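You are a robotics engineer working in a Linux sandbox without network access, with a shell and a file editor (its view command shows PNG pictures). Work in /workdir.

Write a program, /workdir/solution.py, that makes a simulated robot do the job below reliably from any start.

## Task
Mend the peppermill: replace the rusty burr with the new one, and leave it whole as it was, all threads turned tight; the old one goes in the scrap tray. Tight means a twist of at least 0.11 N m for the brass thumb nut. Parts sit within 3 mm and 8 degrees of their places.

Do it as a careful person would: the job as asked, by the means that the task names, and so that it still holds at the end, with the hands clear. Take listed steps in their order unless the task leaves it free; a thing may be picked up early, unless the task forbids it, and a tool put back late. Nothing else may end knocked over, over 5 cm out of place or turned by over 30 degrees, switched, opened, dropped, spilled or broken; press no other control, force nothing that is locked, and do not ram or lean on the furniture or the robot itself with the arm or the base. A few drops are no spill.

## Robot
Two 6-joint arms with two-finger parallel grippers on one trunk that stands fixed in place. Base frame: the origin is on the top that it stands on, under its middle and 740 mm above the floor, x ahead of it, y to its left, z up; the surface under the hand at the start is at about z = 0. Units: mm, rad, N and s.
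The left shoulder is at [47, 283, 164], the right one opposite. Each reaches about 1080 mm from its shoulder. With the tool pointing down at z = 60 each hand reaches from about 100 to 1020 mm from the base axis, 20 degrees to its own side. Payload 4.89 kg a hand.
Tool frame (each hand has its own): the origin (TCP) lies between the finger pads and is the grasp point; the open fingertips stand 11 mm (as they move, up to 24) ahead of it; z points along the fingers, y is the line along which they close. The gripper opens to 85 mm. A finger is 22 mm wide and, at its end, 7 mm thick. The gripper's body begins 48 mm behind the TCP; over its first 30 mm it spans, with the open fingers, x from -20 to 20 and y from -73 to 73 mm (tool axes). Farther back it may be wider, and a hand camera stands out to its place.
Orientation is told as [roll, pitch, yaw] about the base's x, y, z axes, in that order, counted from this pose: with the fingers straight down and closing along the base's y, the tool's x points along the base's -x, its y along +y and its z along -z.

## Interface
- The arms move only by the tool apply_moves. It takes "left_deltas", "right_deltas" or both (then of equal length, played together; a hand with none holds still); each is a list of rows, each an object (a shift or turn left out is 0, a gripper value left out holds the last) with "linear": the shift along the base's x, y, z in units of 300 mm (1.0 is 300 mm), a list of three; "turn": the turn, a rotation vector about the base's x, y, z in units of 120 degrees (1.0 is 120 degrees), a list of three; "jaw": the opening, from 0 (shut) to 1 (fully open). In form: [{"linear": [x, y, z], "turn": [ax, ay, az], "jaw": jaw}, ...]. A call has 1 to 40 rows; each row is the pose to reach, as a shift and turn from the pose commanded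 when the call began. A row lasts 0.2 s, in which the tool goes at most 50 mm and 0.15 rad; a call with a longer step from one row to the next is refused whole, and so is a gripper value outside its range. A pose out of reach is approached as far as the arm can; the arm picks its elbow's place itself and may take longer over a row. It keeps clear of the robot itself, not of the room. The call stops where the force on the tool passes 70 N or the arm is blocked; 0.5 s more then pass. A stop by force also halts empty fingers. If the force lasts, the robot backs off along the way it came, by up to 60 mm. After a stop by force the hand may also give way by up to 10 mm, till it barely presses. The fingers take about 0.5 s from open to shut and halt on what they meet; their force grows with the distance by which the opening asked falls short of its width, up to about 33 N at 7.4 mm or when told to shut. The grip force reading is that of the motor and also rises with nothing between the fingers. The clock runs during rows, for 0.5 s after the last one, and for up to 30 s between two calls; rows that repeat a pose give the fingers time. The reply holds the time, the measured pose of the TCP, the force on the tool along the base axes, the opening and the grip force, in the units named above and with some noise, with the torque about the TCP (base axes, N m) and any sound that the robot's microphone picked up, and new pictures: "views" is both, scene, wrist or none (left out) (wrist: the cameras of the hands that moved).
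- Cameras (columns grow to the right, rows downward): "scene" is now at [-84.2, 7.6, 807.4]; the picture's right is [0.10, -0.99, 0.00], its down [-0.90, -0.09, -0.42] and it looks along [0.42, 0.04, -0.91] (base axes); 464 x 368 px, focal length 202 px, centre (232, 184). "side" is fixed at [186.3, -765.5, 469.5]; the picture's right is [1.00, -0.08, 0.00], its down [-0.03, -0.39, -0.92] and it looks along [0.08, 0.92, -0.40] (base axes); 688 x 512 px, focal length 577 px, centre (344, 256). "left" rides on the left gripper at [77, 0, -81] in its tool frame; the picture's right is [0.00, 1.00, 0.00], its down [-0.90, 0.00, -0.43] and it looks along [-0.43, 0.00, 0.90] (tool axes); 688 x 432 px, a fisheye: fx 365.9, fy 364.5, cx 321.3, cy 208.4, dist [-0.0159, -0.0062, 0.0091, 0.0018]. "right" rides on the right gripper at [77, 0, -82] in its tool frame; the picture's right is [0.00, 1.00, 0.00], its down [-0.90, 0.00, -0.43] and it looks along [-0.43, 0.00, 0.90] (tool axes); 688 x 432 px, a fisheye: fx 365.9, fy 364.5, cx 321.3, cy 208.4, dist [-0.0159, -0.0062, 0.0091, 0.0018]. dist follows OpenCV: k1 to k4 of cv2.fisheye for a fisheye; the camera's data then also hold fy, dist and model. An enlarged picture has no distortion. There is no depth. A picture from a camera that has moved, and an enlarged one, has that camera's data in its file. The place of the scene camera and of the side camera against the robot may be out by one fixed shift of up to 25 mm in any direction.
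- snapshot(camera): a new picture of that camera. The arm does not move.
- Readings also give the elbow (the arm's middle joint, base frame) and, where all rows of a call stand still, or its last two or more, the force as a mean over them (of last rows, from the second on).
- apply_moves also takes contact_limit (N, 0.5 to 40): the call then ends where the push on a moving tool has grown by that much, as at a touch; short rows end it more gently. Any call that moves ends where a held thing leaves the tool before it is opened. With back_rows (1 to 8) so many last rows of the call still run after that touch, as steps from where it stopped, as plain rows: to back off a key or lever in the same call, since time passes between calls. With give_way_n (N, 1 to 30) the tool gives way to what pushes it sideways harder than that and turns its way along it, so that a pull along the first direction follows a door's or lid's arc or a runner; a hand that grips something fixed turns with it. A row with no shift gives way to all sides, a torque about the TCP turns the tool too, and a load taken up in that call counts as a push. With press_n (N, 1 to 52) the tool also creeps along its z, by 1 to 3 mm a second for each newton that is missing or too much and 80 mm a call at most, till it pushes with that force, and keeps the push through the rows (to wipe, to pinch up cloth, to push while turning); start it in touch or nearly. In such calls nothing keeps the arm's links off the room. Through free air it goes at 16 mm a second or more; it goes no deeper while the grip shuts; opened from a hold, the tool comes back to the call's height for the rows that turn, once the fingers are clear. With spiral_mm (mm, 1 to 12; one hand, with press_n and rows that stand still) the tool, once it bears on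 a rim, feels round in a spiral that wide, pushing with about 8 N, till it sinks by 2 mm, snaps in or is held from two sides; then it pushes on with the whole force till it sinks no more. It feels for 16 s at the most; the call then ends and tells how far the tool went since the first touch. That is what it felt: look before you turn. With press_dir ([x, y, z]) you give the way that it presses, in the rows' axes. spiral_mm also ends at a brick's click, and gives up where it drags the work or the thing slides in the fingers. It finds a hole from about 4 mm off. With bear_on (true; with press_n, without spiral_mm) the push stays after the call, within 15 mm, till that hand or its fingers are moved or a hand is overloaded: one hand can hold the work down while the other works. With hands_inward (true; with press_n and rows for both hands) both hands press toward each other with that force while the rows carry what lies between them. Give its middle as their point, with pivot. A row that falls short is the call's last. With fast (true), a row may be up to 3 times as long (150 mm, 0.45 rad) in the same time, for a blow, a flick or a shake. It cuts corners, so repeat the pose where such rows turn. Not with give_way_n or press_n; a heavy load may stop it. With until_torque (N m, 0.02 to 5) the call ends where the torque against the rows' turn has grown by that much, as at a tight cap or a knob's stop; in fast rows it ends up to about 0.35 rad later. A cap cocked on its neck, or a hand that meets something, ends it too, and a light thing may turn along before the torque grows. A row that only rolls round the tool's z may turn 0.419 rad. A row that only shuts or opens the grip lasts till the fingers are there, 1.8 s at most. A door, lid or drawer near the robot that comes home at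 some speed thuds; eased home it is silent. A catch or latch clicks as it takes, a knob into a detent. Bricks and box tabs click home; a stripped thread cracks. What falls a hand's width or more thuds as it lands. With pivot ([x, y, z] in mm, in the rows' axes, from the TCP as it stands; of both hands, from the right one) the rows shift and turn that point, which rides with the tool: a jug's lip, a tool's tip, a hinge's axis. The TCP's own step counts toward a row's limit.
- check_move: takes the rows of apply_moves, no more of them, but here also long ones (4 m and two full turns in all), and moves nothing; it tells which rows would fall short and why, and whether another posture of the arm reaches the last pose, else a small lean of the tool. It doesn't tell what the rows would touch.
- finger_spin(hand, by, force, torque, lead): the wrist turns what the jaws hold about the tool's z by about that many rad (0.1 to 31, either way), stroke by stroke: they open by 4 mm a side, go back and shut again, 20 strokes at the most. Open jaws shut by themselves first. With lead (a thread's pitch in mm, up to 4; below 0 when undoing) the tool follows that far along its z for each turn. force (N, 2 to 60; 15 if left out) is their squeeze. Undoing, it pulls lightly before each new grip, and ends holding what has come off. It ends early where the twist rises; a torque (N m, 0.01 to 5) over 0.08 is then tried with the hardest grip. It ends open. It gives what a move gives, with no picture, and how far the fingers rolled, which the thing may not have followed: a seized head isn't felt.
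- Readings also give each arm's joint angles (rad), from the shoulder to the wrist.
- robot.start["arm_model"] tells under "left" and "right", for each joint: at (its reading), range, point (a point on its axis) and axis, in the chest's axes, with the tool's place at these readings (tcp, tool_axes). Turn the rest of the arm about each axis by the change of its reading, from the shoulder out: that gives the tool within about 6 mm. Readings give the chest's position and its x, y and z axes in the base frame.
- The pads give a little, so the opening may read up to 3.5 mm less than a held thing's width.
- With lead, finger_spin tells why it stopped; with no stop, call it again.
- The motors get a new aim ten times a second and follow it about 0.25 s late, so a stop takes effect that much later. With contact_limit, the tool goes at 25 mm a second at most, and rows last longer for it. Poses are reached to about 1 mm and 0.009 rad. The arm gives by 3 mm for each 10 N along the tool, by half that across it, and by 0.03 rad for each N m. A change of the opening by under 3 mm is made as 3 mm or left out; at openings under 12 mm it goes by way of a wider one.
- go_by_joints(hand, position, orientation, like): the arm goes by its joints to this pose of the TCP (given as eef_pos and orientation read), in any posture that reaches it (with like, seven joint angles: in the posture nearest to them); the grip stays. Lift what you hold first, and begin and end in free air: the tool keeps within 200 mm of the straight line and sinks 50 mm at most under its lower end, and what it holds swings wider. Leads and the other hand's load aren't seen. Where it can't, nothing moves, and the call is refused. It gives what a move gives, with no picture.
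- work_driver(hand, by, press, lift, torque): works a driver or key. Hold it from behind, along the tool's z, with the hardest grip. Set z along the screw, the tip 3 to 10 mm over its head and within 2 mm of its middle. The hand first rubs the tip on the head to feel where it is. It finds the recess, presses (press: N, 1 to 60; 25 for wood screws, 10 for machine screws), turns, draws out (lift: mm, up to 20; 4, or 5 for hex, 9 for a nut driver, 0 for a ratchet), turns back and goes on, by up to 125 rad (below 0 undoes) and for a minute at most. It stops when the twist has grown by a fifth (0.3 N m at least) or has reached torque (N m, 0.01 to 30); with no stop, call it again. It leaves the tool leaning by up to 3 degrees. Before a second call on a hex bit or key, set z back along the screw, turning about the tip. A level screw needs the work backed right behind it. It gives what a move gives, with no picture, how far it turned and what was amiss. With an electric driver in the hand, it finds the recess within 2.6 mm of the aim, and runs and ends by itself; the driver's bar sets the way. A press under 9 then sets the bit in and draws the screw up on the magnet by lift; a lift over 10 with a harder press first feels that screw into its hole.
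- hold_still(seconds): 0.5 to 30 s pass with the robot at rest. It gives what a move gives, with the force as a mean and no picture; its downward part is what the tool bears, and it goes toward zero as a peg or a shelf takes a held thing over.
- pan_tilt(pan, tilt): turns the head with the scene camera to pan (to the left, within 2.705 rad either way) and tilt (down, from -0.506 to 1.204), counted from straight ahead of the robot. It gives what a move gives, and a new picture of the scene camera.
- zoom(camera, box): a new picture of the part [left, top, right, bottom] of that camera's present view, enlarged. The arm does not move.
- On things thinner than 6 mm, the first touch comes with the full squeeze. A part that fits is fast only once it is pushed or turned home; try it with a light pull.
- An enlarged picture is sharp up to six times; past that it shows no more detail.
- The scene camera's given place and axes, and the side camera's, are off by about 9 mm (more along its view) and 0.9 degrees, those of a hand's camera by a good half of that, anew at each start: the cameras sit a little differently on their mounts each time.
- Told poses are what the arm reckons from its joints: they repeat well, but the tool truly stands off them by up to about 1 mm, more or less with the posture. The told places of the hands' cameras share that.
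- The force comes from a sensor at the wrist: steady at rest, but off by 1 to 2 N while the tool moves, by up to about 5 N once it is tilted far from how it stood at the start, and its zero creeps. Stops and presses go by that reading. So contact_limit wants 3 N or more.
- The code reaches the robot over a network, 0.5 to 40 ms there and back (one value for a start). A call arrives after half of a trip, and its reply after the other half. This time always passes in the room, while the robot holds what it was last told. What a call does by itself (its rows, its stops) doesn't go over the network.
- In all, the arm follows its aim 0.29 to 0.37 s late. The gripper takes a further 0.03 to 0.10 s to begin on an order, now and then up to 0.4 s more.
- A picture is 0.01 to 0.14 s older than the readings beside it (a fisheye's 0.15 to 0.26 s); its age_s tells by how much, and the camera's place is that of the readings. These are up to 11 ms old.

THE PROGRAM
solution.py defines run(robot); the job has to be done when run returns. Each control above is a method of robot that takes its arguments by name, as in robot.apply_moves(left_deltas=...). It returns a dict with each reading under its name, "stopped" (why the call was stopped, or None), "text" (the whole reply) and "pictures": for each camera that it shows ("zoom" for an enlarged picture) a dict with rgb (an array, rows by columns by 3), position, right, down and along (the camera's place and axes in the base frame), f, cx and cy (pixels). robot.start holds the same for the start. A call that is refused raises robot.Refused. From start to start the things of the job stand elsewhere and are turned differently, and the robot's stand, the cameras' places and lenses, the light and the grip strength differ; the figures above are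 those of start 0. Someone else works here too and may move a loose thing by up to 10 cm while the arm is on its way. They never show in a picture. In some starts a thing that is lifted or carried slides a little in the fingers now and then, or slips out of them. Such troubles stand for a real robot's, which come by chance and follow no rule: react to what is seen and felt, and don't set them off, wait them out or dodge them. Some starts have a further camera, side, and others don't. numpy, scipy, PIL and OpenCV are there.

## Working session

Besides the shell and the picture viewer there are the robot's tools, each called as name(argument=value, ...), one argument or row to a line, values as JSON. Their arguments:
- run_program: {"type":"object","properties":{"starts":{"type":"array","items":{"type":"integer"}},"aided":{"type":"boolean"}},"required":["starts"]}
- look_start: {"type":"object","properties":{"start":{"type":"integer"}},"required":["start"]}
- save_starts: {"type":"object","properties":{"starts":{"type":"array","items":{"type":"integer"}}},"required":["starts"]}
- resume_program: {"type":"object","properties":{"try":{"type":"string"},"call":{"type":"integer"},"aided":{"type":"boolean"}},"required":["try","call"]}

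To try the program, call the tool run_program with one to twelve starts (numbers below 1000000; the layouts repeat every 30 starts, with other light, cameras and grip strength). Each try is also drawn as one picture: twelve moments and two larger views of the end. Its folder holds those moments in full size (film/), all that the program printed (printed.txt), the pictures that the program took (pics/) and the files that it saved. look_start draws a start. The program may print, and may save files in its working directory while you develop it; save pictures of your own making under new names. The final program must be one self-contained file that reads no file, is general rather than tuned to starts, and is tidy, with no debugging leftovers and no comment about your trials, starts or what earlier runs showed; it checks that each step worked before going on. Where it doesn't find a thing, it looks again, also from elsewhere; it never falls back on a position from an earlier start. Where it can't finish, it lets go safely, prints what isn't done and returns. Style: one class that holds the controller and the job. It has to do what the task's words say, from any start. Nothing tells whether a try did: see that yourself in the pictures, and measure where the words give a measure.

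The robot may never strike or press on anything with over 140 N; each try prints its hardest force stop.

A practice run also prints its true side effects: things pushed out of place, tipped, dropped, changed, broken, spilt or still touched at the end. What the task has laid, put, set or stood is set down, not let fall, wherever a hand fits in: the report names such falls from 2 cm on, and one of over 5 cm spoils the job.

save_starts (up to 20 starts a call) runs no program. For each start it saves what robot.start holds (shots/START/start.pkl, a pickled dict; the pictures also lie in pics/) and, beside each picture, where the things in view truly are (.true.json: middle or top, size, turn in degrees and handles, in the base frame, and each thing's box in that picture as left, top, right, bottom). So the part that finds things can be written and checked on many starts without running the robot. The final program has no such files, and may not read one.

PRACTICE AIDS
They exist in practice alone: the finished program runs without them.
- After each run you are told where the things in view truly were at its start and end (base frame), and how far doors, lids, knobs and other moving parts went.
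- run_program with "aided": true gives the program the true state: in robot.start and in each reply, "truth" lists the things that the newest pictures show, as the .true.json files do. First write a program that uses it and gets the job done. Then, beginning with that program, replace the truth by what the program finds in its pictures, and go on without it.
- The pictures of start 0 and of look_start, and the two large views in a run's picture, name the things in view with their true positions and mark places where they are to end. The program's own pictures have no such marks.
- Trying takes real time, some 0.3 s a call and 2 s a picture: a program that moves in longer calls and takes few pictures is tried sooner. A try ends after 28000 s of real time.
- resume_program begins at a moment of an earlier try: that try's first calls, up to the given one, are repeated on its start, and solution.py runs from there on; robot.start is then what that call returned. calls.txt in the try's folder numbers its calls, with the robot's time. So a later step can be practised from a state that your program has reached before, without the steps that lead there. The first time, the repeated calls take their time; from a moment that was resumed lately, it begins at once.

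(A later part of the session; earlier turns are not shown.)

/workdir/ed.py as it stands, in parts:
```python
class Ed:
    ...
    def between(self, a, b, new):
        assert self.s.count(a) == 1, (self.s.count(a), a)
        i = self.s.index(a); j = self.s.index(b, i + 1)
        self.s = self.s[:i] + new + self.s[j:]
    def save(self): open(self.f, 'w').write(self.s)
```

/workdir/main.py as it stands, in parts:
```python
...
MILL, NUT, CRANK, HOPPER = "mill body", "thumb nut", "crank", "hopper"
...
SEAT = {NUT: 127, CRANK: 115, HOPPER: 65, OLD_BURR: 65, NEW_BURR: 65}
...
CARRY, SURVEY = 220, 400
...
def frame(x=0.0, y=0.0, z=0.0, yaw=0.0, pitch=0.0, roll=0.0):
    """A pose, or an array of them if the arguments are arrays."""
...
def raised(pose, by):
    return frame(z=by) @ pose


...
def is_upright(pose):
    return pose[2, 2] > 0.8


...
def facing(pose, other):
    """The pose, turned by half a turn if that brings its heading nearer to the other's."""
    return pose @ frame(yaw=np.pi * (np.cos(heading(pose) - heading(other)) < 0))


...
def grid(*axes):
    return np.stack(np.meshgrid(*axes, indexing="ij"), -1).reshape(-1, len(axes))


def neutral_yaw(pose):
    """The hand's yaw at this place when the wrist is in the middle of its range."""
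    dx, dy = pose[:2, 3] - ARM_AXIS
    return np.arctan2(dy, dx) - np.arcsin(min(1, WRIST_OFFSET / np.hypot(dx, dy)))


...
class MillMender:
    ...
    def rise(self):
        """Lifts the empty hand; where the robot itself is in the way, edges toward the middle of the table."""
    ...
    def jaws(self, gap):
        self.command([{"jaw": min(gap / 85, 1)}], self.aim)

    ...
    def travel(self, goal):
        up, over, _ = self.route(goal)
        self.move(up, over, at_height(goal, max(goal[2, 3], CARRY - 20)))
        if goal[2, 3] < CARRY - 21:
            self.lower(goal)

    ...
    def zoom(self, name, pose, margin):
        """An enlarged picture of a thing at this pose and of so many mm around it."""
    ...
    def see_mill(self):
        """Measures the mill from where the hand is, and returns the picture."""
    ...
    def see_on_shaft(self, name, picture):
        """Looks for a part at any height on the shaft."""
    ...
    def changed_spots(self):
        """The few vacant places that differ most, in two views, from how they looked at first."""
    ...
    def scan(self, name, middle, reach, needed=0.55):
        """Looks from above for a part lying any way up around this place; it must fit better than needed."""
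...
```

```bash
cd /workdir && sed -n 420,900p main.py
```

```text
            if self.aim[2, 3] > CARRY - 25 or self.approach(at_height(self.aim, CARRY)):
                return
            inward = TABLE_MIDDLE - self.aim[:2, 3]
            self.feel(frame(*8 * inward / norm(inward)) @ self.aim)
        raise InterruptedError("the arm is hemmed in")

    def settle(self, goal, tolerance=0.35):
        """Comes at the goal anew from above till the hand stands right over it."""
        for _ in range(5):
            if norm((self.hand - goal)[:2, 3]) < tolerance:
                return
            self.follow(np.array([raised(goal, 3), goal]))

    def jaws(self, gap):
        self.command([{"jaw": min(gap / 85, 1)}], self.aim)

    def twist(self, angle, rise=0.0, rate=0.4, **options):
        """Rolls the upright hand about its own axis."""
        shares = np.linspace(0, 1, int(np.ceil(abs(angle) / rate)) + 1)[1:]
        rows = [row([0, 0, rise * share], [0, 0, angle * share]) for share in shares]
        return self.command(rows, self.aim @ frame(z=rise, yaw=angle), **options)

    def is_clear(self, poses, gap, margin, ignore=()):
        """Whether the hand, its wrist and what it holds keep off the known things at these poses."""
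        points = place(poses, fill(fingers(gap) + GRIPPER_BODY)).reshape(-1, 3)
        wrist = np.vstack([wrist_joints(pose) for pose in poses])
        if wrist[:, 2].min() < WRIST_RADIUS + 20:
            return False
        if self.held:
            points = np.r_[points, place(poses @ self.grip, OUTLINE[self.held][::3, :3]).reshape(-1, 3)]
        return not any(within(place(inv(pose), body), SOLIDS[name], room).any()
                       for name, pose in self.resting().items() if name not in ignore
                       for body, room in ((points, margin), (wrist, WRIST_RADIUS + 2 * margin)))

    def route(self, goal):
        """Up, across at the lowest height that is clear, and down."""
        for z in (CARRY, 280, 340, SURVEY):
            up, over = at_height(self.aim, max(z, self.aim[2, 3])), at_height(goal, max(z, goal[2, 3]))
            if self.is_clear(path(up, over, 20), 85, 12):
                break
        return up, over, goal

    def travel(self, goal):
        up, over, _ = self.route(goal)
        self.move(up, over, at_height(goal, max(goal[2, 3], CARRY - 20)))
        if goal[2, 3] < CARRY - 21:
            self.lower(goal)

    def look_from(self, x, y, z):
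        self.approach(*self.route(frame(x, y, z, neutral_yaw(frame(x, y)))))

    def can_reach(self, goal):
        up, over, _ = self.route(goal)
        across = path(up, over, 300)
        poses = np.concatenate([[up], across[::-4][::-1], path(over, goal, 50)])
        return "every row" in self.robot.check_move(right_deltas=self.rows(poses))["text"]

    def choose(self, options, gap, ignore=()):
        """The first of these hand poses that can be lowered into, or None."""
        for margin in (10, 3):
            for hand in options:
                if abs(wrap(heading(hand) - neutral_yaw(hand))) > 2.9:
                    continue
                descent = frame(z=np.arange(0, 200, 15)) @ hand
                if self.is_clear(descent, gap, margin, ignore) and self.can_reach(hand):
                    return hand
        return None

    # Pictures

    @staticmethod
    def view(picture):
        camera = np.eye(4)
        camera[:3] = np.transpose([picture[key] for key in ("right", "down", "along", "position")])
        image = cv2.GaussianBlur(np.log(np.asarray(picture["rgb"], np.float32) + 14), (0, 0), 1)
        return {"camera": camera, "image": image, "size": np.array(image.shape[1::-1]), "directions": {},
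                "focal": np.array([picture["f"], picture.get("fy", picture["f"])]),
                "centre": np.array([picture["cx"], picture["cy"]]),
                "fisheye": picture["dist"] if picture.get("model") == "fisheye" else None}

    def note(self, picture):
        return dict(self.view(picture), hand=self.hand, gap=self.gap)

    def snapshot(self):
        self.rest()
        return self.note(self.robot.snapshot(camera="right")["pictures"]["right"])

    def zoom(self, name, pose, margin):
        """An enlarged picture of a thing at this pose and of so many mm around it."""
        self.rest()
        points = place(pose, OUTLINE[name][::3, :3])
        points = (points[:, None] + grid([-margin, margin], [-margin, margin], [0])).reshape(-1, 3)
        pixels = self.project(dict(self.lens, camera=self.hand @ self.camera_on_hand), points)
        low, high, size = pixels.min(0), pixels.max(0), self.lens["size"]
        half = int(np.clip((high - low).max() / 2, 60, size.min() / 2))
        u, v = np.clip((low + high) / 2, half, size - half).astype(int).tolist()
        reply = self.robot.zoom(camera="right", box=[u - half, v - half, u + half, v + half])
        return self.note(reply["pictures"]["zoom"])

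    def project(self, picture, points, mount=None):
        camera = picture["camera"] @ (self.mount if mount is None else mount)
        local = (points - camera[:3, 3]) @ camera[:3, :3]
        if picture["fisheye"] is None:
            factor = 1 / np.maximum(local[..., 2], 1)
        else:
            radius = np.hypot(local[..., 0], local[..., 1]) + 1e-9
            angle = np.arctan2(radius, local[..., 2])
            factor = angle * np.polyval([*picture["fisheye"][::-1], 1], angle ** 2) / radius
        return picture["centre"] + picture["focal"] * local[..., :2] * factor[..., None]

    def edges_in(self, picture, poses, outline, mount=None):
        """The pixels of outline points, and the outline's normals there."""
        pixels = self.project(picture, place(poses, outline[:, :3]), mount)
        along = self.project(picture, place(poses, outline[:, :3] + 0.1 * outline[:, 3:6]), mount) - pixels
        return pixels, along[..., ::-1] * [1, -1] / (norm(along, axis=-1, keepdims=True) + 1e-9)

    @staticmethod
    def in_frame(picture, pixels):
        return ((pixels > 3) & (pixels < picture["size"] - 4)).all(-1)

    @staticmethod
    def pixels_per_mm(picture, pose):
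        return picture["focal"][0] / norm((picture["camera"] - pose)[:3, 3])

    def resting(self):
        return {name: pose for name, pose in self.things.items() if name != self.held and name not in self.lost}

    def visible(self, picture, name, poses):
        """The points of a thing's outline that nothing hides, with the things at these poses."""
        scene = {**self.resting(), **({self.held: picture["hand"] @ self.grip} if self.held else {}), **poses}
        pose = scene.pop(name)
        blockers = [(scene[other], SOLIDS[other]) for other in scene
                    if other in FACE or other == MILL if norm((scene[other] - pose)[:2, 3]) < 150]
        outline = showing(name, pose, (picture["camera"] @ self.mount)[:3, 3],
                          blockers + [(picture["hand"], fingers(picture["gap"]))])
        return outline[self.in_frame(picture, self.project(picture, place(pose, outline[:, :3])))]

    def colour_matches(self, name, picture, points):
        """Which of the points show the colour of this thing."""
        pixels = self.project(picture, points)
        red, green, blue = np.moveaxis(sample(picture["image"], pixels) - self.table_colour, -1, 0)
        (red0, red1), (blue0, blue1) = COLOUR[name]
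        return ((red0 < red - green) & (red - green < red1) & (blue0 < blue - green) & (blue - green < blue1)
                & self.in_frame(picture, pixels))

    @staticmethod
    def alignment(picture, pixels, normals, blur):
        """At each pixel, from -1 to 1, how squarely the picture's edges cross the normal."""
        if blur not in picture["directions"]:
            dx, dy = (cv2.Sobel(picture["image"], cv2.CV_32F, *order) / 8 for order in ((1, 0), (0, 1)))
            xx, yy, xy = (dx * dx).sum(2), (dy * dy).sum(2), (dx * dy).sum(2)
            doubled = np.dstack([xx - yy, 2 * xy]) / (xx + yy + 0.04 ** 2)[..., None]
            picture["directions"][blur] = cv2.GaussianBlur(doubled, (0, 0), blur)
        field, nx, ny = sample(picture["directions"][blur], pixels), normals[..., 0], normals[..., 1]
        return field[..., 0] * (nx * nx - ny * ny) + field[..., 1] * 2 * nx * ny

    def agreement(self, picture, outline, poses, blur):
        """For each pose, how well the picture's edges, blurred by so many mm, run along the outline."""
        blur = round(max(blur * self.pixels_per_mm(picture, poses[len(poses) // 2]), 1))
        scores = []
        for first in range(0, len(poses), 2000):
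            pixels, normals = self.edges_in(picture, poses[first:first + 2000], outline)
            along = self.alignment(picture, pixels, normals, blur) * self.in_frame(picture, pixels)
            scores.append(along.sum(1) / max(len(outline), 1))
        return np.concatenate(scores)

    def sweep(self, picture, poses, about, shifts, blur):
        """Tries the things, as one body, at these shifts in the frame about.

        Returns the few best shifts that differ from each other, and the best score.
        """
        pieces = []
        for name, pose in poses.items():
            outline, local = self.visible(picture, name, poses), inv(about) @ pose
            pieces.append(np.c_[place(local, outline[:, :3]), outline[:, 3:6] @ local[:3, :3].T])
        outline = np.vstack(pieces)
        shifts = np.pad(shifts, ((0, 0), (0, 6 - shifts.shape[1])))
        scores = self.agreement(picture, outline[::len(outline) // 130 + 1], about @ frame(*shifts.T), blur)
        best, left = [], shifts[np.argsort(-scores)]
        while len(left) and len(best) < 4:
            best.append(left[0])
            left = left[norm((left - left[0]) * [1, 1, 1, 15, 15, 15], axis=1) > 2.5 * blur]
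        return best, scores.max()

    def nearest_edges(self, picture, pixels, normals, reach):
        """How far along each normal the best edge within reach lies, in pixels, and a weight for it."""
        steps = np.arange(-np.ceil(reach) - 1.5, np.ceil(reach) + 2)
        probes = pixels[:, None] + steps[:, None] * normals[:, None]
        beside = normals[:, None, ::-1] * [-1.5, 1.5]
        profile = sum(sample(picture["image"], probes + side * beside) for side in (-1, 0, 1)) / 3
        slope, offsets = norm(np.diff(profile, axis=1), axis=2), steps[1:-2] + 0.5
        before, here, after = slope[:, :-2], slope[:, 1:-1], slope[:, 2:]
        peaks = np.where((here >= before) & (here >= after), here, 0)
        best = np.arange(len(pixels)), np.argmax(np.sqrt(peaks) * np.exp(-(offsets / reach) ** 2), axis=1)
        bend = np.minimum(before[best] - 2 * here[best] + after[best], -1e-6)
        fraction = np.clip((before[best] - after[best]) / bend / 2, -0.5, 0.5)
        distance = offsets[best[1]] + fraction
        is_line = self.alignment(picture, pixels + distance[:, None] * normals, normals, 2) > 0.15
        return distance, np.minimum(peaks[best] / 0.06, 1) ** 2 * is_line

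    def adjust(self, pictures, scene, spread, values, reaches=(1.2, 0.8, 0.5, 0.4)):
        """Draws outlines onto the pictures' edges.

        scene(values) gives the camera's mount and the things' poses; spread tells how far from zero
        each value is likely to be. Returns the values and, for the worst picture, the share of
        outline points that lie on an edge.
        """
        for reach in reaches:
            mount, poses = scene(values)
            nudged = [scene(values + 1e-3 * nudge) for nudge in np.diag(spread)]
            slopes, errors, weights, sources = [], [], [], []
            for index, picture in enumerate(pictures):
                for name, pose in poses.items():
                    outline, scale = self.visible(picture, name, poses), self.pixels_per_mm(picture, pose)
                    pixels, normals = self.edges_in(picture, pose, outline, mount)
                    offsets, weight = self.nearest_edges(picture, pixels, normals, max(reach * scale, 2.5))
                    moved = [self.project(picture, place(other[name], outline[:, :3]), other_mount)
                             for other_mount, other in nudged]
                    slopes.append(((np.array(moved) - pixels) * normals).sum(2).T / (1e-3 * scale))
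                    errors.append(offsets / scale)
                    weights.append(weight)
                    sources.append(np.full(len(outline), index))
            slopes, errors, weights, sources = map(np.concatenate, (slopes, errors, weights, sources))
            change = np.zeros(len(values))
            for _ in range(4):
                trust = 3 * weights / (1 + ((errors - slopes @ change) / (reach / 2)) ** 2) ** 2
                change = np.linalg.solve(slopes.T @ (slopes * trust[:, None]) + np.eye(len(values)),
                                         slopes.T @ (trust * errors) - values / spread)
            values = values + change * spread
        on_edge = weights * (abs(errors - slopes @ change) < 0.3)
        return values, min(on_edge[sources == index].sum() / max((sources == index).sum(), 40)
                           for index in range(len(pictures)))

    def match(self, picture, name, pose, about, shifts, blur, spread):
        """The pose of one thing, searched for by shifts in the frame about, and how well it fits."""
        def scene(values):
            return self.mount, {name: about @ frame(*values) @ inv(about) @ pose}

        starts = [np.zeros(6)] + self.sweep(picture, {name: pose}, about, shifts, blur)[0]
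        fits = [self.adjust([picture], scene, np.array(spread, float), start) for start in starts]
        values, quality = max(fits, key=lambda fit: fit[1] - 0.005 * norm(fit[0] / spread))
        return scene(values)[1][name], quality

    def match_leaning(self, picture, name, pose):
        """Like match, for a part that may lean on something; so free a fit counts for less."""
        shifts = grid(span(3, 1), span(3, 1), [0], span(0.08, 0.04), span(0.5, 0.1), span(0.4, 0.1))
        for _ in range(3):
            about = frame(*np.mean(bounds(name, pose), axis=0), heading(footing(name, pose)))
            pose, quality = self.match(picture, name, pose, about, shifts, 0.7, (4, 4, 1, 0.1, 0.3, 0.3))
        return pose, quality - 0.1

    # Finding things

    def on_shaft(self, name):
        foot = (inv(self.things[MILL]) @ self.things[name])[:3, 3]
        return name in self.resting() and norm(foot[:2]) < 7 and foot[2] > 55

    def is_seated(self, name):
        seat = NUT_LOOSE if name == NUT else SEAT[name]
        return self.on_shaft(name) and (self.things[name] - self.things[MILL])[2, 3] < seat + 3.2

    def whole_mill(self):
        return {name: pose for name, pose in self.resting().items()
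                if name == MILL or name in SEAT and self.on_shaft(name)}

    def skew(self, pose):
        """The angle from the mill's x axis, either way along it, to that of a part."""
        return wrap(2 * heading(inv(self.things[MILL]) @ pose)) / 2

    def shift_mill(self, motion):
        self.things.update({name: motion @ pose for name, pose in self.whole_mill().items()})

    def take_overview(self, x):
        pictures = []
        for y in (-250, 0, 230):
            self.approach(*self.route(frame(x, y, SURVEY)))
            pictures.append(self.snapshot())
        ground = grid(np.arange(100, 450, 10), np.arange(-400, 400, 10), [0])
        self.table_colour = np.median(sample(pictures[1]["image"], self.project(pictures[1], ground)), axis=0)
        return pictures

    def find_tray(self, name, pictures):
        """A patch of the tray's colour and size, seen from as nearly above as may be."""
        xs, ys = np.arange(0, 640, 2), np.arange(-620, 620, 2)
        best = 30
        for picture in pictures:
            mask = self.colour_matches(name, picture, grid(xs, ys, [TRAY_RIM[name] * 0.8]))
            mask = cv2.morphologyEx(mask.reshape(len(xs), -1).astype(np.uint8), cv2.MORPH_OPEN, np.ones((3, 3)))
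            for contour in cv2.findContours(mask, cv2.RETR_EXTERNAL, cv2.CHAIN_APPROX_SIMPLE)[0]:
                corners = cv2.boxPoints(cv2.minAreaRect(contour))[:, ::-1] * 2 + [xs[0], ys[0]]
                short, long = sorted(np.diff(corners[:3], axis=0), key=norm)
                middle = corners.mean(0)
                error = abs(norm(short) - 109) + abs(norm(long) - 129) + norm(middle - picture["camera"][:2, 3]) / 40
                if error < best:
                    best, self.things[name] = error, frame(*middle, 0, np.arctan2(short[1], short[0]))
        return best < 30

    def find_leaflet(self, pictures):
        trials = frame(*grid(np.arange(280, 620, 8), span(300, 8), [0], span(0.3, 0.05)).T)
        for blur in (6, 2):
            scores = sum(self.agreement(picture, OUTLINE[LEAFLET][::2], trials, blur) for picture in pictures)
            self.things[LEAFLET] = trials[scores.argmax()]
            trials = self.things[LEAFLET] @ frame(*grid(span(16, 2), span(16, 2), [0], span(0.06, 0.01)).T)

    def find_mill(self, pictures):
        """Looks closely where two views agree on brass at the mill's height, till the mill is seen there."""
        xs, ys = np.arange(100, 600, 4), np.arange(-400, 400, 4)
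        cells = grid(xs, ys, [SEAT[CRANK] - 5 if self.on_shaft(HOPPER) else RING_TOP])
        brass = [cv2.GaussianBlur(self.colour_matches(HOPPER, picture, cells).reshape(len(xs), -1).astype(np.float32),
                                  (0, 0), 5).ravel() for picture in pictures]
        evidence = np.sort(brass, axis=0)[-2]
        stack = {name: frame(z=pose[2, 3]) for name, pose in self.whole_mill().items()}
        last = self.things[MILL]
        yaws = heading(last) + TWELFTHS[:12 if CRANK in stack else 3]  # without the crank, all sides look alike
        self.things = {name: pose for name, pose in self.things.items() if name not in stack}
        for name, pose in self.resting().items():
            evidence[within(place(inv(pose), cells * [1, 1, 0]), SOLIDS[name], 35)] = -1
        for _ in range(3):
            spot = frame(*cells[evidence.argmax(), :2])
            evidence[norm(cells[:, :2] - spot[:2, 3], axis=1) < 50] = -1
            self.look_from(*spot[:2, 3], 290)
            picture = self.zoom(MILL, spot, 45)
            coarse = grid(span(27, 3), span(27, 3), [0], span(0.3, 0.1))
            fine = grid(span(4, 1), span(4, 1), span(16, 4), span(0.08, 0.04))
            fits = []
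            for pose in spot @ frame(yaw=yaws):
                for shifts, blur in ((coarse, 2.5), (fine, 1)):
                    poses = {name: pose @ seat for name, seat in stack.items()}
                    best, score = self.sweep(picture, poses, pose, shifts, blur)
                    pose = pose @ frame(*best[0])
                fits.append((score, pose))
            score, pose = max(fits, key=lambda fit: fit[0])
            found = score > 0.25
            if found:
                break
        self.things.update({name: at_height(pose if found else last, 0) @ seat for name, seat in stack.items()})
        return found

    def survey(self):
        """Finds the mill, the trays and the leaflet, from further places if need be."""
        pictures = []
        for x in (230, 360, 170):
            latest = self.take_overview(x)
            pictures += latest
            self.find_leaflet(latest)
            self.find_tray(SPARES, pictures)
            if self.find_tray(SCRAP, pictures) and self.find_mill(latest):
                self.overview = pictures
                return
        raise RuntimeError("the mill or the scrap tray was not found")

    def calibrate(self):
        """Learns how the camera sits on the hand from five views of the mill; tells if they agree."""
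        mill, pictures, equations, offsets = self.things[MILL], [], [], []
        for side, z, turn in ((70, 280, 0), (-70, 280, 0), (0, 200, 0), (0, 200, 2), (0, 200, -2)):
            goal = frame(*mill[:2, 3], z, neutral_yaw(mill) + turn) @ frame(y=side)
            (self.travel if side else self.move)(goal)
            picture = self.zoom(MILL, raised(mill, 20), 15)
            shifts = grid(span(21, 1.5), span(21, 1.5), span(16, 4))
            best, _ = self.sweep(picture, self.whole_mill(), mill, shifts, 1)
            pictures.append(picture)
            equations.append(np.c_[-(picture["camera"] @ self.mount)[:3, :3], np.eye(3)[:, :2]])
            offsets.append(mill[:3, :3] @ best[0][:3])
        guess = np.linalg.lstsq(np.vstack(equations), np.concatenate(offsets), rcond=None)[0]
        old_mount, start = self.mount, self.whole_mill()

        def scene(values):
            motion = frame(*values[6:8]) @ mill @ frame(yaw=values[8]) @ inv(mill)
            poses = {name: motion @ pose for name, pose in start.items()}
            for name, (x, y, yaw) in ((HOPPER, values[9:12]), (CRANK, values[12:15])):
                poses[name] = poses[name] @ frame(x, y, 0, yaw)
            return old_mount @ frame(*values[:6]), poses

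        spread = np.array([8, 8, 8, 0.01, 0.01, 0.01, 20, 20, 0.1, 0.3, 0.3, 0.02, 0.3, 0.3, 0.02])
        values = np.r_[guess[:3], 0, 0, 0, guess[3:], np.zeros(7)]
        for reaches in ((3, 2, 1.5), (1.2, 0.8, 0.5, 0.4)):
            self.mount = scene(values)[0]
            values, quality = self.adjust(pictures, scene, spread, values, reaches)
        self.mount, poses = scene(values) if quality > 0.4 else (old_mount, start)
        self.things.update(poses)
        return quality > 0.4

    def see_mill(self):
        """Measures the mill from where the hand is, and returns the picture."""
        mill = self.things[MILL]
        picture = self.zoom(MILL, raised(mill, 20), 12)

        def scene(values):
            poses = {MILL: mill @ frame(*values[:4])}
            if self.is_seated(HOPPER):  # it hides the mill's clearest edges, so its own have to serve
                poses[HOPPER] = poses[MILL] @ frame(*values[4:], SEAT[HOPPER], self.skew(self.things[HOPPER]))
            return self.mount, poses

        unmoved, spread = np.zeros(6), np.array([4, 4, 0.2, 0.04, 0.3, 0.3])
        shifts = grid(span(4, 1), span(4, 1), [0], span(0.04, 0.02))
        starts, _ = self.sweep(picture, scene(unmoved)[1], mill, shifts, 0.7)
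        fits = [self.adjust([picture], scene, spread, start) for start in [unmoved] + starts]
        if max(quality for _, quality in fits) < 0.7:
            starts, _ = self.sweep(picture, self.whole_mill(), mill, grid(span(30, 2), span(30, 2)), 1.4)
            fits += [self.adjust([picture], scene, spread, starts[0] + [0, 0, 0, yaw, 0, 0]) for yaw in span(0.4, 0.04)]
        values, quality = max(fits, key=lambda fit: fit[1] - 0.005 * norm(fit[0] / spread))
        if quality > 0.42:
            self.shift_mill(scene(values)[1][MILL] @ inv(mill))
            return picture
        if not any(self.find_mill(self.take_overview(x)) for x in (230, 360)):
            raise RuntimeError("the mill was not found again")
        raise InterruptedError("the mill had moved")

    def is_part(self, name, picture, pose, quality):
        """A close fit will do, except for the burrs, which differ only in colour."""
        if quality > 0.72 and name not in (OLD_BURR, NEW_BURR):
            return True
        face = place(pose, (FACE if is_upright(pose) else CORE)[name][:, :3])
        return quality > 0.42 and self.colour_matches(name, picture, face).mean() > 0.35

    def see_on_shaft(self, name, picture):
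        """Looks for a part at any height on the shaft."""
        seat, turn = raised(self.things[MILL], SEAT[name]), {HOPPER: np.pi / 2, CRANK: 0.18}.get(name, 0.01)
        pitches = [-0.08, -0.04, 0] if name == CRANK else [0]
        for heights in (np.arange(0, 8), np.arange(8, STUD_TOP - SEAT[name] + 2)):
            shifts = grid([0], [0], heights, span(turn, 0.06), pitches)
            pose, quality = self.match(picture, name, seat, seat, shifts, 0.6, (0.4, 0.4, 30, turn, 0.05, 0.02))
            if self.is_part(name, picture, pose, quality):
                self.things[name] = pose
                self.lost.pop(name, None)
                return True
        return False

    def see_resting(self, name, guesses, reach, needed=0):
        """Looks for a part within so many mm of these poses; returns the pose that fits best, or None."""
        picture = self.zoom(name, guesses[0], reach + 3)
        fits = []
        for guess in guesses:
            turn = min(reach / 35, 0.25) if has_heading(name, guess) else 0.01
            shifts = grid(span(reach, 1), span(reach, 1), [0], span(turn, 0.04))
            spread = (reach, reach, 0.4, turn, 0.002 if is_upright(guess) else 0.02, 0.002)
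            fits.append(self.match(picture, name, guess, footing(name, guess), shifts, 0.7, spread))
        if name in self.lost:
            fits.append(self.match_leaning(picture, name, max(fits, key=lambda fit: fit[1])[0]))
        pose, quality = max(fits, key=lambda fit: fit[1])
        return pose if quality > needed and self.is_part(name, picture, pose, quality) else None

    def measure_grip(self, slide=14):
        """Measures how the held part sits between the fingers."""
        name = self.held
        picture = self.zoom(name, self.hand @ self.grip, 4 + slide / 2)
        pose, pads = self.hand @ self.grip, self.hand @ frame(z=-12)
        turn = 0.12 if name in (CRANK, HOPPER) else 0.01
        shifts = grid(span(4, 1), [0], np.arange(-slide, 6), span(turn, 0.04), span(0.25, 0.05))
        pose, quality = self.match(picture, name, pose, pads, shifts, 0.7, (1, 0.3, 5, turn, 0.06, 0.005))
        if quality > 0.5:
            self.grip = inv(self.hand) @ pose
        return quality > 0.5

    def floor_at(self, points):
        """The height of what a part would stand on at these places."""
        z = np.zeros(len(points))
        for name, floor in TRAY_FLOOR.items():
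            if name in self.things:
                z[within(place(inv(self.things[name]), points), [box(-55, 55, -65, 65, -99, 999)], 0)] = floor
        z[within(place(inv(self.things[MILL]), points), [block(43, -99, 999)], 0)] = SEAT[HOPPER]
        return z

    def vacant(self, cells):
        """Those of these places where no known thing stands, each at the height of its floor."""
        cells = np.c_[cells[:, :2], self.floor_at(cells)]
        for name, pose in self.resting().items():
            if name not in TRAY_FLOOR:
                cells = cells[~within(place(inv(pose), cells + [0, 0, 4]), SOLIDS[name], 2 if name == MILL else 10)]
        return cells

    def changed_spots(self):
        """The few vacant places that differ most, in two views, from how they looked at first."""
        cells, changes, window = self.vacant(grid(np.arange(20, 620, 4), span(520, 4), [0])), [], np.ones((5, 5))
        for old, new in zip(self.overview, self.take_overview(230)):
            image = new["image"] - np.median(new["image"] - old["image"], axis=(0, 1))
            excess = np.maximum(image - cv2.dilate(old["image"], window), cv2.erode(old["image"], window) - image)
            changed = cv2.GaussianBlur((excess.max(2) > 0.15).astype(np.float32), (0, 0), 5)
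            pixels = self.project(new, cells + [0, 0, 10])
            changes.append(sample(changed, pixels) * self.in_frame(new, pixels))
        evidence, spots = np.median(changes, axis=0), []
```

```bash
cd /workdir && sed -n 900,1400p main.py
```

```text
        evidence, spots = np.median(changes, axis=0), []
        while evidence.max() > 0.2 and len(spots) < 8:
            spots.append(cells[evidence.argmax(), :2])
            evidence[norm(cells[:, :2] - spots[-1], axis=1) < 45] = 0
        return spots

    def scan(self, name, middle, reach, needed=0.55):
        """Looks from above for a part lying any way up around this place; it must fit better than needed."""
        lookout = max(middle[0], 170), max(middle[1], -500), 290
        self.look_from(*lookout)
        picture = self.snapshot()
        if name == NEW_BURR:  # it may have been moved with its tray
            self.find_tray(SPARES, [picture])
        cells = self.vacant(grid(span(reach, 2.5), span(reach, 2.5), [0]) + [*middle, 0])
        contrast = norm(cv2.morphologyEx(picture["image"], cv2.MORPH_GRADIENT, np.ones((3, 3))), axis=2)
        busy = cv2.GaussianBlur(contrast, (0, 0), 5)
        cells = cells[sample(busy, self.project(picture, cells + [0, 0, HEIGHT[name] * 0.7])) > 0.12]
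        if not len(cells):
            return False
        ways, eye = ways_to_lie(name, heading(self.lost[name])), np.array([0, 0, picture["camera"][2, 3]])
        outlines = [showing(name, way, eye) for way in ways]
        scores = np.array([self.agreement(picture, outline[::len(outline) // 70 + 1], frame(*cells.T) @ way, 1.2)
                           for way, outline in zip(ways, outlines)])
        for _ in range(4):
            spot = cells[scores.max(0).argmax()]
            near = norm(cells - spot, axis=1) < 20
            guesses = [frame(*cells[near][scores[way, near].argmax()]) @ ways[way]
                       for way in np.argsort(-scores[:, near].max(1))[:20]]
            scores[:, near] = -1
            pose = self.see_resting(name, guesses, 7)
            if pose is None:
                continue
            close = self.choose([frame(*spot[:2], z, neutral_yaw(frame(*spot)) + turn)
                                 for z in (spot[2] + 120, CARRY, 290) for turn in (0, 1.2, -1.2)], 85)
            if close is not None:
                self.travel(close)
            pose = self.see_resting(name, [pose] + guesses, 7, needed)
            if pose is not None:
                self.things[name] = pose
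                del self.lost[name]
                return True
            self.look_from(*lookout)
        return False

    def search(self, name):
        """Finds a lost part: on the mill, around the place where it was last, or anywhere on the table."""
        last = self.lost[name][:2, 3]
        self.jaws(85)
        self.rise()
        if norm(last - self.things[MILL][:2, 3]) < 60:
            for turn in (0.6, -0.6):
                mill = self.things[MILL]
                self.travel(frame(*mill[:2, 3], CARRY, neutral_yaw(mill) + turn))
                picture = self.zoom(name, raised(mill, SEAT[name]), 20)
                if self.see_on_shaft(name, picture) or self.see_on_shaft(name, self.see_mill()):
                    return
        if self.scan(name, last, 170) or any(self.scan(name, spot, 35) for spot in self.changed_spots()):
            return
        places = sorted(grid([190, 390], [-330, -110, 110, 330]), key=lambda middle: norm(middle - last))
        if not any(self.scan(name, middle, 170, needed) for needed in (0.55, 0) for middle in places):
            raise RuntimeError(f"the {name} was not found")

    # Handling the parts

    @staticmethod
    def opening(name):
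        return 85 if name == HOPPER else WIDTH[name] + 17

    @staticmethod
    def grasp_at(tips, lean):
        """The hand's pose over a footing, with the fingertips so high above it."""
        pinch = tips + 5.5 * np.cos(lean) + 11 * abs(np.sin(lean))
        return frame(z=pinch, pitch=lean) @ frame(z=TIPS - 5.5)

    def proper_grasps(self, name, pose):
        """Poses of the hand, best first: as upright as can be, or so as to stand a fallen part up."""
        if name == CRANK or abs(pose[2, 2]) < 0.8:
            turns = [0, np.pi]
        else:
            turns = [0, np.pi, 1.57, -1.57, 0.8, -0.8, 2.4, -2.4] if name == HOPPER else BETWEEN_FLUTES
        level, tips, leans = footing(name, pose), TIPS_ABOVE_FOOT[name], LEANS
        if not is_upright(pose):
            tips, leans = min(tips, 9), LEANS + (-0.5, 0.7)
        hands = [level @ frame(yaw=turn) @ self.grasp_at(tips, lean) for lean in leans for turn in turns]
        if not is_upright(pose):
            hands.sort(key=lambda hand: -(righting(name, inv(hand) @ pose) @ inv(hand) @ pose)[2, 2].round(2))
        return hands

    def makeshift_grasps(self, name, pose):
        """Poses of the hand that serve only to take a part out of a tight spot."""
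        level = footing(name, pose)
        spots = place(pose, np.array([PINCH[name]] + [HUB] * (name == CRANK)))
        return [frame(x, y, level[2, 3], heading(level) + turn) @ self.grasp_at(tips, lean)
                for tips in (4, 12) for lean in LEANS for turn in TWELFTHS for x, y, _ in spots]

    def plan_grasp(self, name):
        """The hand's pose in the frame of the part's footing."""
        pose, on_shaft = self.things[name], self.on_shaft(name)
        touched = self.whole_mill() if on_shaft else [name]
        hand = self.choose(self.proper_grasps(name, pose), self.opening(name), touched)
        if hand is None and not on_shaft:
            hand = self.choose(self.makeshift_grasps(name, pose), self.opening(name))
        if hand is None:
            self.lost[name] = pose
            raise InterruptedError(f"the hand cannot get at the {name}")
        tips = place(hand, fill(fingers(self.opening(name)) + fingers(WIDTH[name])))
        too_low = np.clip(self.floor_at(tips) + 3 - tips[:, 2], 0, 8).max()
        return inv(footing(name, pose)) @ raised(hand, too_low)

    def locate(self, name, reach=6):
        """Measures a part that should be close to its known place; returns its footing."""
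        pose = self.things[name]
        if self.on_shaft(name):
            missing = not self.see_on_shaft(name, self.see_mill())
        else:
            seen = self.see_resting(name, [pose], reach)
            self.things[name] = pose if seen is None else seen
            missing = seen is None and is_upright(pose)
        if missing:
            self.lost[name] = pose
            raise InterruptedError(f"the {name} is not where it was")
        return footing(name, self.things[name])

    def pick(self, name):
        if name == NUT and self.on_shaft(NUT):
            return self.unscrew()
        self.jaws(self.opening(name))
        self.rise()
        grasp, on_shaft = self.plan_grasp(name), self.on_shaft(name)
        pose = self.things[name]
        hover = CARRY - 20 if on_shaft else bounds(name, pose)[1][2] + TIPS + 14
        self.travel(at_height(footing(name, pose) @ grasp, hover))
        hand = self.locate(name, 12) @ grasp
        self.move(at_height(hand, hover))
        self.lower(hand)
        self.settle(hand, 0.5)
        if not on_shaft:
            hand = self.locate(name, 3) @ grasp
            if norm((self.hand - hand)[:3, 3]) > 1:
                self.feel(hand)
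        unloaded = self.state["right_wrist_force"][2]
        self.close_on(name)
        self.lift(75 if on_shaft else 40, unloaded)

    def lift(self, by, unloaded):
        """Lifts the gripped part, jiggling it where it catches, and puts it back if it stays caught."""
        name, start = self.held, self.aim
        for _ in range(4):
            if not self.feel(raised(start, by), step=8, force=7):
                return
            caught = at_height(start, self.aim[2, 3])
            self.follow(frame(*JIGGLE.T) @ caught)
            if unloaded - self.state["right_wrist_force"][2] > 5:
                self.move(raised(caught, -1))
        self.feel(start)
        self.let_go(-np.inf)
        self.lost[name] = self.things[name]
        raise InterruptedError(f"the {name} did not come up freely")

    def close_on(self, name):
        pose, on_shaft = self.things[name], self.on_shaft(name)
        self.jaws(0)
        if not (self.jaws_fit(name) if on_shaft else 8 < self.gap < self.opening(name) - 5):
            self.jaws(self.opening(name))
            self.lost[name] = pose
            raise InterruptedError(f"the fingers missed the {name}")
        self.held, self.held_width, self.grip = name, self.gap, inv(self.hand) @ pose
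        off_centre = (inv(self.hand) @ raised(footing(name, pose), 8))[1, 3]
        self.grip[1, 3] -= off_centre * (abs(off_centre) < 9)

    def jaws_fit(self, name):
        return -3.5 < self.gap - WIDTH[name] < 2.2

    def holds_properly(self):
        return is_upright(self.grip) and norm(self.grip[:2, 3]) < 25 and self.jaws_fit(self.held)

    def let_go(self, floor):
        """Opens the fingers, clear of the surface at this height, and leaves the part where it is."""
        lowest = place(self.hand, fill(fingers(self.opening(self.held))))[:, 2].min()
        if lowest < floor + 0.7:
            self.move(raised(self.aim, floor + 1 - lowest))
        name, self.held = self.held, None
        self.things[name] = self.hand @ self.grip
        self.jaws(self.opening(name))

    def holding_at(self, target):
        """The hand's pose that puts the held part at the target."""
        return target @ inv(self.grip)

    def set_down(self, targets):
        """Puts the held part at the first of these poses that the hand can get to."""
        name, stands_for_sure = self.held, self.holds_properly()
        for target in targets:
            if self.choose([self.holding_at(target)], self.opening(name), [SCRAP] * (name == OLD_BURR)) is not None:
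                break
        else:
            raise RuntimeError(f"the hand cannot get to a place for the {name}")
        self.shunned.append((target[:2, 3], 0))  # till the place has proved to be free
        self.travel(raised(self.holding_at(target), 50))
        measured = self.measure_grip()
        hand = self.holding_at(target)
        if measured:
            self.lower(raised(hand, 8))
        self.feel(raised(hand, -4), step=2, force=3)
        floor = self.floor_at(target[None, :3, 3])[0]
        self.let_go(floor)
        self.shunned.pop()
        self.things[name] = frame(*self.things[name][:2, 3], floor, heading(self.things[name]))
        if not stands_for_sure:
            self.lost[name] = self.things[name]
        self.approach(self.aim @ frame(z=HEIGHT[name] + 12), step=15)
        if stands_for_sure:
            self.locate(name)

    def free_spots(self, enough):
        """Places on the bare table, best first: with up to so much room round them, and near the mill."""
        cells = grid(np.arange(110, 520, 10), np.arange(-420, 330, 10), [2])
        room = np.minimum(LEANING_REACH - norm(cells[:, :2] - ARM_AXIS, axis=1), enough)
        for name, pose in self.resting().items():
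            for margin in range(enough + 30, -10, -5):
                near = within(place(inv(pose), cells), SOLIDS[name], margin)
                room[near] = np.minimum(room[near], margin - 25 * (name == MILL))
        for middle, radius in self.shunned:
            room = np.minimum(room, norm(cells[:, :2] - middle, axis=1) - radius)
        bare = np.zeros(len(cells), bool)
        for picture in self.overview:
            pixels = self.project(picture, cells)
            shade = sample(picture["image"], pixels) - self.table_colour
            bare |= self.in_frame(picture, pixels) & (np.ptp(shade, axis=1) < 0.25) & (shade[:, 1] > -0.7)
        merit = 8 * room - norm(cells[:, :2] - self.things[MILL][:2, 3], axis=1) - 1000 * ~bare
        spots, left = [], cells[np.argsort(-merit), :2]
        while len(spots) < 24:
            spots.append(frame(*left[0]))
            left = left[norm(left - left[0], axis=1) > 35]
        return spots

    def ways_to_put(self, name, spot):
        """Turns for the held part: upright if it can be, else with its top toward the arm for the next grasp."""
        if is_upright(self.grip):
            return frame(yaw=heading(self.things[MILL]) + np.array([0, -0.8, 0.8]))
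        yaws = neutral_yaw(spot) + np.array([0, -1.2, 1.2, -2.3, 2.3])
        turns = frame(yaw=yaws) @ righting(name, self.grip) @ self.grip
        if is_upright(turns[0]):
            return turns
        return sorted(turns, key=lambda turn: turn[:2, 2] @ (spot[:2, 3] - ARM_AXIS))[:3]

    def park(self, name):
        """Puts the held part down on a free spot of the table."""
        spots = self.free_spots(85 if is_upright(self.grip) else 140)
        as_held = [spot @ lying(name, frame(yaw=neutral_yaw(spot)) @ self.grip) for spot in spots]
        self.set_down([spot @ lying(name, turn) for spot in spots for turn in self.ways_to_put(name, spot)] + as_held)

    def scrap(self, name):
        """Stands the held part in the scrap tray."""
        for _ in range(3):
            before = self.things[SCRAP]
            self.look_from(max(before[0, 3] + 25, 230), before[1, 3] - 20, 280)
            if not self.find_tray(SCRAP, [self.snapshot()]) and not self.find_tray(SCRAP, self.take_overview(230)):
                raise RuntimeError("the scrap tray was not found again")
            if norm((self.things[SCRAP] - before)[:2, 3]) < 20:
                break
        x, y = self.things[SCRAP][:2, 3]
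        self.set_down([frame(x + dx, y + dy, TRAY_FLOOR[SCRAP]) @ lying(name, frame(yaw=yaw, pitch=pitch))
                       for pitch in (0, 0.25, -0.25, 0.45, -0.45)
                       for dx, dy in ((0, 0), (12, 0), (24, 0), (-15, 15), (0, -20))
                       for yaw in (1.8, 2.35, 1.05, 3, 0)])

    def held_foot(self):
        """The middle of the held part's foot in the mill's frame."""
        return (inv(self.things[MILL]) @ self.hand @ self.grip)[:3, 3]

    def fit(self, name):
        """Lowers the held part over the shaft, and lets go only once it is down."""
        seat = NUT_LOOSE if name == NUT else SEAT[name]
        turns = {CRANK: [0], HOPPER: [0, np.pi]}.get(name, TWELFTHS)
        for turn in turns:
            hand = self.holding_at(self.things[MILL] @ frame(z=seat, yaw=turn))
            if self.choose([hand], self.opening(name), self.whole_mill()) is not None:
                break
        else:
            self.park(name)
            raise InterruptedError(f"the {name} has to be gripped anew")

        def target(z):
            return self.holding_at(self.things[MILL] @ frame(z=z, yaw=turn))

        self.travel(at_height(target(seat) @ frame(x=45, y=45 * (name == CRANK)), CARRY))
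        self.see_mill()
        measured = self.measure_grip()
        if measured:
            self.move(at_height(target(seat), CARRY), step=20)
            self.lower(target(STUD_TOP + 10))
        if not measured or not self.measure_grip():
            self.park(name)
            raise InterruptedError(f"the {name} sits askew in the fingers")
        self.move(target(STUD_TOP + 4))
        self.settle(target(STUD_TOP + 4))
        self.feel(target(seat - 1.5), step=3, force=3.5)
        self.measure_grip(slide=4)
        for _ in range(3):
            if self.held_foot()[2] < seat + 2.5:
                break
            self.command([{}] * 5, self.aim, press_n=6, spiral_mm=3, press_dir=[0, 0, -1])
            self.measure_grip(slide=4)
        foot = self.held_foot()
        if foot[2] > seat + 2.8 or norm(foot[:2]) > 12:
            self.move(raised(self.aim, STUD_TOP + 25 - foot[2]), step=10)
            raise InterruptedError(f"the {name} did not go down on the shaft")
        skew = self.skew(self.hand @ self.grip)
        if name == HOPPER and abs(skew) > 0.03:
            self.twist(-skew, rate=0.03, until_torque=0.1)
        self.let_go(RING_TOP)
        self.move(at_height(self.aim, CARRY - 20), step=20)
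        self.locate(name)

    def is_parked(self, name):
        return is_upright(self.things[name]) and self.things[name][2, 3] < 15

    def is_scrapped(self, name):
        middle = place(inv(self.things[SCRAP]) @ self.things[name], np.array([0, 0, HEIGHT[name] / 2]))
        return within(middle, [box(-45, 45, -55, 55, 0, 25)], 0).all()

    def is_fitted(self, name):
        return self.is_seated(name) and (name != HOPPER or abs(self.skew(self.things[name])) < 0.08)

    def bring(self, name, deliver, has_arrived):
        """Takes a part from wherever it is to where it belongs."""
        for _ in range(16):
            try:
                if name in self.lost:
                    self.search(name)
                if self.held != name:
                    if has_arrived(name):
                        return
                    self.pick(name)
                (deliver if self.holds_properly() else self.park)(name)
            except InterruptedError as setback:
                print(f"{setback}; trying again")
        raise RuntimeError(f"the {name} could not be brought to its place")

    # The thumb nut

    def grip_nut(self, foot, turn):
        """Shuts the fingers on the nut, with the wrist turned so far from its middle."""
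        mill = self.things[MILL]
        hand = frame(*mill[:2, 3], mill[2, 3] + foot + TIPS + 2.5, neutral_yaw(mill) + turn)
        self.jaws(WIDTH[NUT] + 12)
        if norm((self.aim - hand)[:3, 3]) > 5:
            self.move(at_height(hand, CARRY - 20))
            self.lower(hand)
        else:
            back = neutral_yaw(mill) + wrap(heading(self.aim) - neutral_yaw(mill))
            self.twist(neutral_yaw(mill) + turn - back)
            self.move(hand)
        self.settle(hand, 0.6)
        self.rest()
        unloaded = self.state["right_mean force"][2], self.state["right_moment"][2]
        self.jaws(0)
        if not self.jaws_fit(NUT):
            raise InterruptedError("the fingers missed the nut")
        return unloaded

    def measure_nut(self):
        """Looks at the nut from above; returns its foot's height on the shaft."""
        self.jaws(self.opening(NUT))
        self.travel(at_height(self.things[MILL], CARRY - 20))
        return (self.locate(NUT) - self.things[MILL])[2, 3]

    def nut_comes_off(self, unloaded):
        """Pulls lightly on the gripped nut."""
        start = self.aim
        for lift in (2, 4):
            self.follow(np.array([raised(start, lift)] * 4))
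            if self.state["right_mean force"][2] - unloaded < -3:
                self.follow(np.array([start]))
                return False
        return True

    def unscrew(self):
        """Undoes the nut stroke by stroke, and ends holding it."""
        foot = self.measure_nut()
        for stroke in range(11):
            unloaded, _ = self.grip_nut(min(foot, NUT_LOOSE), -STROKE / 2)
            if stroke or foot < NUT_LOOSE - 0.8:
                self.twist(STROKE, PITCH, until_torque=0.15 if foot > SEAT[NUT] + 2 else 1)
                foot += PITCH * STROKE / (2 * np.pi)
            if foot > NUT_LOOSE - 0.8 and self.nut_comes_off(unloaded):
                self.held, self.held_width, self.grip = NUT, self.gap, frame(z=-TIPS - 2.5)
                self.move(raised(self.aim, 30), step=10)
                return
        raise InterruptedError("the nut did not come off")

    def torque_up(self, foot):
        """Turns the nut on in small steps; returns the most twist felt."""
        _, unloaded = self.grip_nut(foot, 0.5)
        most = 0
        for _ in range(14):
            self.twist(-0.05, rate=0.025)
            most = max(most, self.state["right_moment"][2] - unloaded)
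            if most >= TIGHT_AIM:
                break
        return most

    def run_down(self, foot):
        """Screws the nut down till it resists, slowly over the last turns."""
        for _ in range(10):
            self.grip_nut(max(foot, SEAT[NUT]), STROKE / 2)
            rate = 0.4 if foot > SEAT[NUT] + 2 else 0.08
            for _ in range(2):
                if self.twist(-STROKE / 2, -PITCH / 2, rate, until_torque=0.08):
                    return
            foot -= PITCH * STROKE / (2 * np.pi)

    def crank_is_straight(self):
        seen = self.see_on_shaft(CRANK, self.see_mill())
        return seen and abs(heading(inv(self.things[MILL]) @ self.things[CRANK])) < 0.06

    def straighten_crank(self):
        """Eases the nut, and centres the crank in its play by closing the fingers round its knob."""
        self.grip_nut(SEAT[NUT], 0)
        self.twist(0.5, rate=0.1)
        self.jaws(46)
        knob = self.things[MILL] @ frame(x=-60, z=SEAT[CRANK] + 18 + TIPS)
        self.travel(knob)
        for gap in (36, 29, 23, 46):
            self.jaws(gap)
        self.move(at_height(self.aim, CARRY - 20), step=20)

    def tighten(self):
        """Ends only when the nut is felt to be tight and seen to be down, on a straight crank."""
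        twist = 0
        for _ in range(8):
            try:
                self.bring(NUT, self.fit, self.is_fitted)
                foot = self.measure_nut()
                if foot < SEAT[NUT] + 2.5 and twist >= TIGHT_ENOUGH:
                    if self.crank_is_straight():
                        return
                    self.straighten_crank()
                twist = 0
                self.run_down(foot)
                twist = self.torque_up(SEAT[NUT])
            except InterruptedError as setback:
                print(f"{setback}; trying again")
        raise RuntimeError("the nut did not come tight on a straight crank")

    # The job

    def get_ready(self):
        """Lifts the left arm out of the way, finds the things and calibrates the camera."""
        shift = LEFT_REST - self.state["left_eef_pos"]
        shares = np.linspace(0, 1, int(norm(shift) / 40) + 2)[1:]
        self.state = self.robot.apply_moves(left_deltas=[row(shift * share, LEFT_TURN * share) for share in shares])
        self.move(at_height(self.aim, SURVEY))
        self.things = {MILL: frame(), **{name: frame(z=SEAT[name]) for name in (OLD_BURR, HOPPER, CRANK, NUT)}}
        for _ in range(3):
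            self.survey()
            if self.calibrate():
                break
        else:
            raise RuntimeError("the mill was not seen clearly")
        self.find_tray(SPARES, self.overview)
        spares = self.things.get(SPARES, self.things[MILL])
        self.things[NEW_BURR] = raised(facing(spares, self.things[MILL]), TRAY_FLOOR[SPARES])
        if SPARES not in self.things:
            self.lost[NEW_BURR] = self.things[NEW_BURR]

    def withdraw(self):
        """Puts down what the hand still holds, and lifts the open hand clear."""
        if self.held:
            self.bring(self.held, self.park, self.is_parked)
        self.jaws(self.gap + 17)
        self.rise()
        self.move(at_height(self.aim, max(self.aim[2, 3], 280)))

    def run(self):
        steps = [("find the things", self.get_ready)]
        steps += [(f"take off the {name}", lambda name=name: self.bring(name, self.park, self.is_parked))
                  for name in (NUT, CRANK, HOPPER)]
        steps += [("scrap the rusty burr", lambda: self.bring(OLD_BURR, self.scrap, self.is_scrapped))]
        steps += [(f"fit the {name}", lambda name=name: self.bring(name, self.fit, self.is_fitted))
                  for name in (NEW_BURR, HOPPER, CRANK, NUT)]
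        steps += [("tighten the thumb nut", self.tighten)]
        troubles = (RuntimeError, InterruptedError, ValueError, self.robot.Refused)
        for index, (_, step) in enumerate(steps):
            try:
                step()
            except troubles as reason:
                print(f"Stopped: {reason}. Not done: {', '.join(label for label, _ in steps[index:])}.")
                break
        else:
            print("The mill is mended.")
        try:
            self.withdraw()
        except troubles as reason:
            print(f"The hand is not clear: {reason}.")


def run(robot):
    MillMender(robot).run()
```

```bash
cd /workdir && cat > e60.py <<'EOF'
from ed import Ed
rep=Ed()
rep.between('''    def search(self, name):''', '''        places = sorted(grid([190, 390]''', '''    def search_shaft(self, name):
        """Looks from two sides for a part on the mill's shaft."""
        for turn in (0.6, -0.6):
            mill = self.things[MILL]
            self.travel(frame(*mill[:2, 3], CARRY, neutral_yaw(mill) + turn))
            picture = self.zoom(name, raised(mill, SEAT[name]), 20)
            if self.see_on_shaft(name, picture) or self.see_on_shaft(name, self.see_mill()):
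                return True
        return False

    def search(self, name):
        """Finds a lost part: on the mill, around the place where it was last, or anywhere on the table."""
        last = self.lost[name][:2, 3]
        self.jaws(85)
        self.rise()
        by_mill = norm(last - self.things[MILL][:2, 3]) < 100
        if (by_mill and self.search_shaft(name)) or self.scan(name, last, 170):
            return
        if any(self.scan(name, spot, 35) for spot in self.changed_spots()) or self.search_shaft(name):
            return
''')
rep('''        """Like match, for a part that may lean on something; so free a fit counts for less."""''',
    '''        """Like match, for a part that may lean on something; so free a fit counts for less, and is never close."""''')
rep('''        return pose, quality - 0.1
''','''        return pose, min(quality - 0.1, CLOSE_FIT)
''')
rep('''        if quality > 0.72 and name not in''','''        if quality > CLOSE_FIT and name not in''')
rep('''# An outline point counts always,''','''CLOSE_FIT = 0.72  # the share of an outline that has to lie on edges to tell a part without its colour
# An outline point counts always,''')
rep('''                self.things[name] = pose
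                del self.lost[name]
                return True
''','''                last = self.lost.pop(name)
                self.things[name] = facing(pose, last) if name == HOPPER and is_upright(pose) else pose
                return True
''')
rep.save()
EOF
cat ed.py; cp main.py v/main_v10_pre.py; PYTHONPATH=. python3 e60.py && diff v/main_v10_pre.py main.py; awk 'length > 120' main.py
```

```text
class Ed:
    def __init__(self, f='main.py'): self.f = f; self.s = open(f).read()
    def __call__(self, a, b, n=1):
        assert self.s.count(a) == n, (self.s.count(a), a)
        self.s = self.s.replace(a, b)
    def between(self, a, b, new):
        assert self.s.count(a) == 1, (self.s.count(a), a)
        i = self.s.index(a); j = self.s.index(b, i + 1)
        self.s = self.s[:i] + new + self.s[j:]
    def save(self): open(self.f, 'w').write(self.s)
47a48
> CLOSE_FIT = 0.72  # the share of an outline that has to lie on edges to tell a part without its colour
664c665
<         """Like match, for a part that may lean on something; so free a fit counts for less."""
---
>         """Like match, for a part that may lean on something; so free a fit counts for less, and is never close."""
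669c670
<         return pose, quality - 0.1
---
>         return pose, min(quality - 0.1, CLOSE_FIT)
830c831
<         if quality > 0.72 and name not in (OLD_BURR, NEW_BURR):
---
>         if quality > CLOSE_FIT and name not in (OLD_BURR, NEW_BURR):
938,939c939,940
<                 self.things[name] = pose
<                 del self.lost[name]
---
>                 last = self.lost.pop(name)
>                 self.things[name] = facing(pose, last) if name == HOPPER and is_upright(pose) else pose
943a945,954
>     def search_shaft(self, name):
>         """Looks from two sides for a part on the mill's shaft."""
>         for turn in (0.6, -0.6):
>             mill = self.things[MILL]
>             self.travel(frame(*mill[:2, 3], CARRY, neutral_yaw(mill) + turn))
>             picture = self.zoom(name, raised(mill, SEAT[name]), 20)
>             if self.see_on_shaft(name, picture) or self.see_on_shaft(name, self.see_mill()):
>                 return True
>         return False
> 
949,956c960,963
<         if norm(last - self.things[MILL][:2, 3]) < 60:
<             for turn in (0.6, -0.6):
<                 mill = self.things[MILL]
<                 self.travel(frame(*mill[:2, 3], CARRY, neutral_yaw(mill) + turn))
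<                 picture = self.zoom(name, raised(mill, SEAT[name]), 20)
<                 if self.see_on_shaft(name, picture) or self.see_on_shaft(name, self.see_mill()):
<                     return
<         if self.scan(name, last, 170) or any(self.scan(name, spot, 35) for spot in self.changed_spots()):
---
>         by_mill = norm(last - self.things[MILL][:2, 3]) < 100
>         if (by_mill and self.search_shaft(name)) or self.scan(name, last, 170):
>             return
>         if any(self.scan(name, spot, 35) for spot in self.changed_spots()) or self.search_shaft(name):
```

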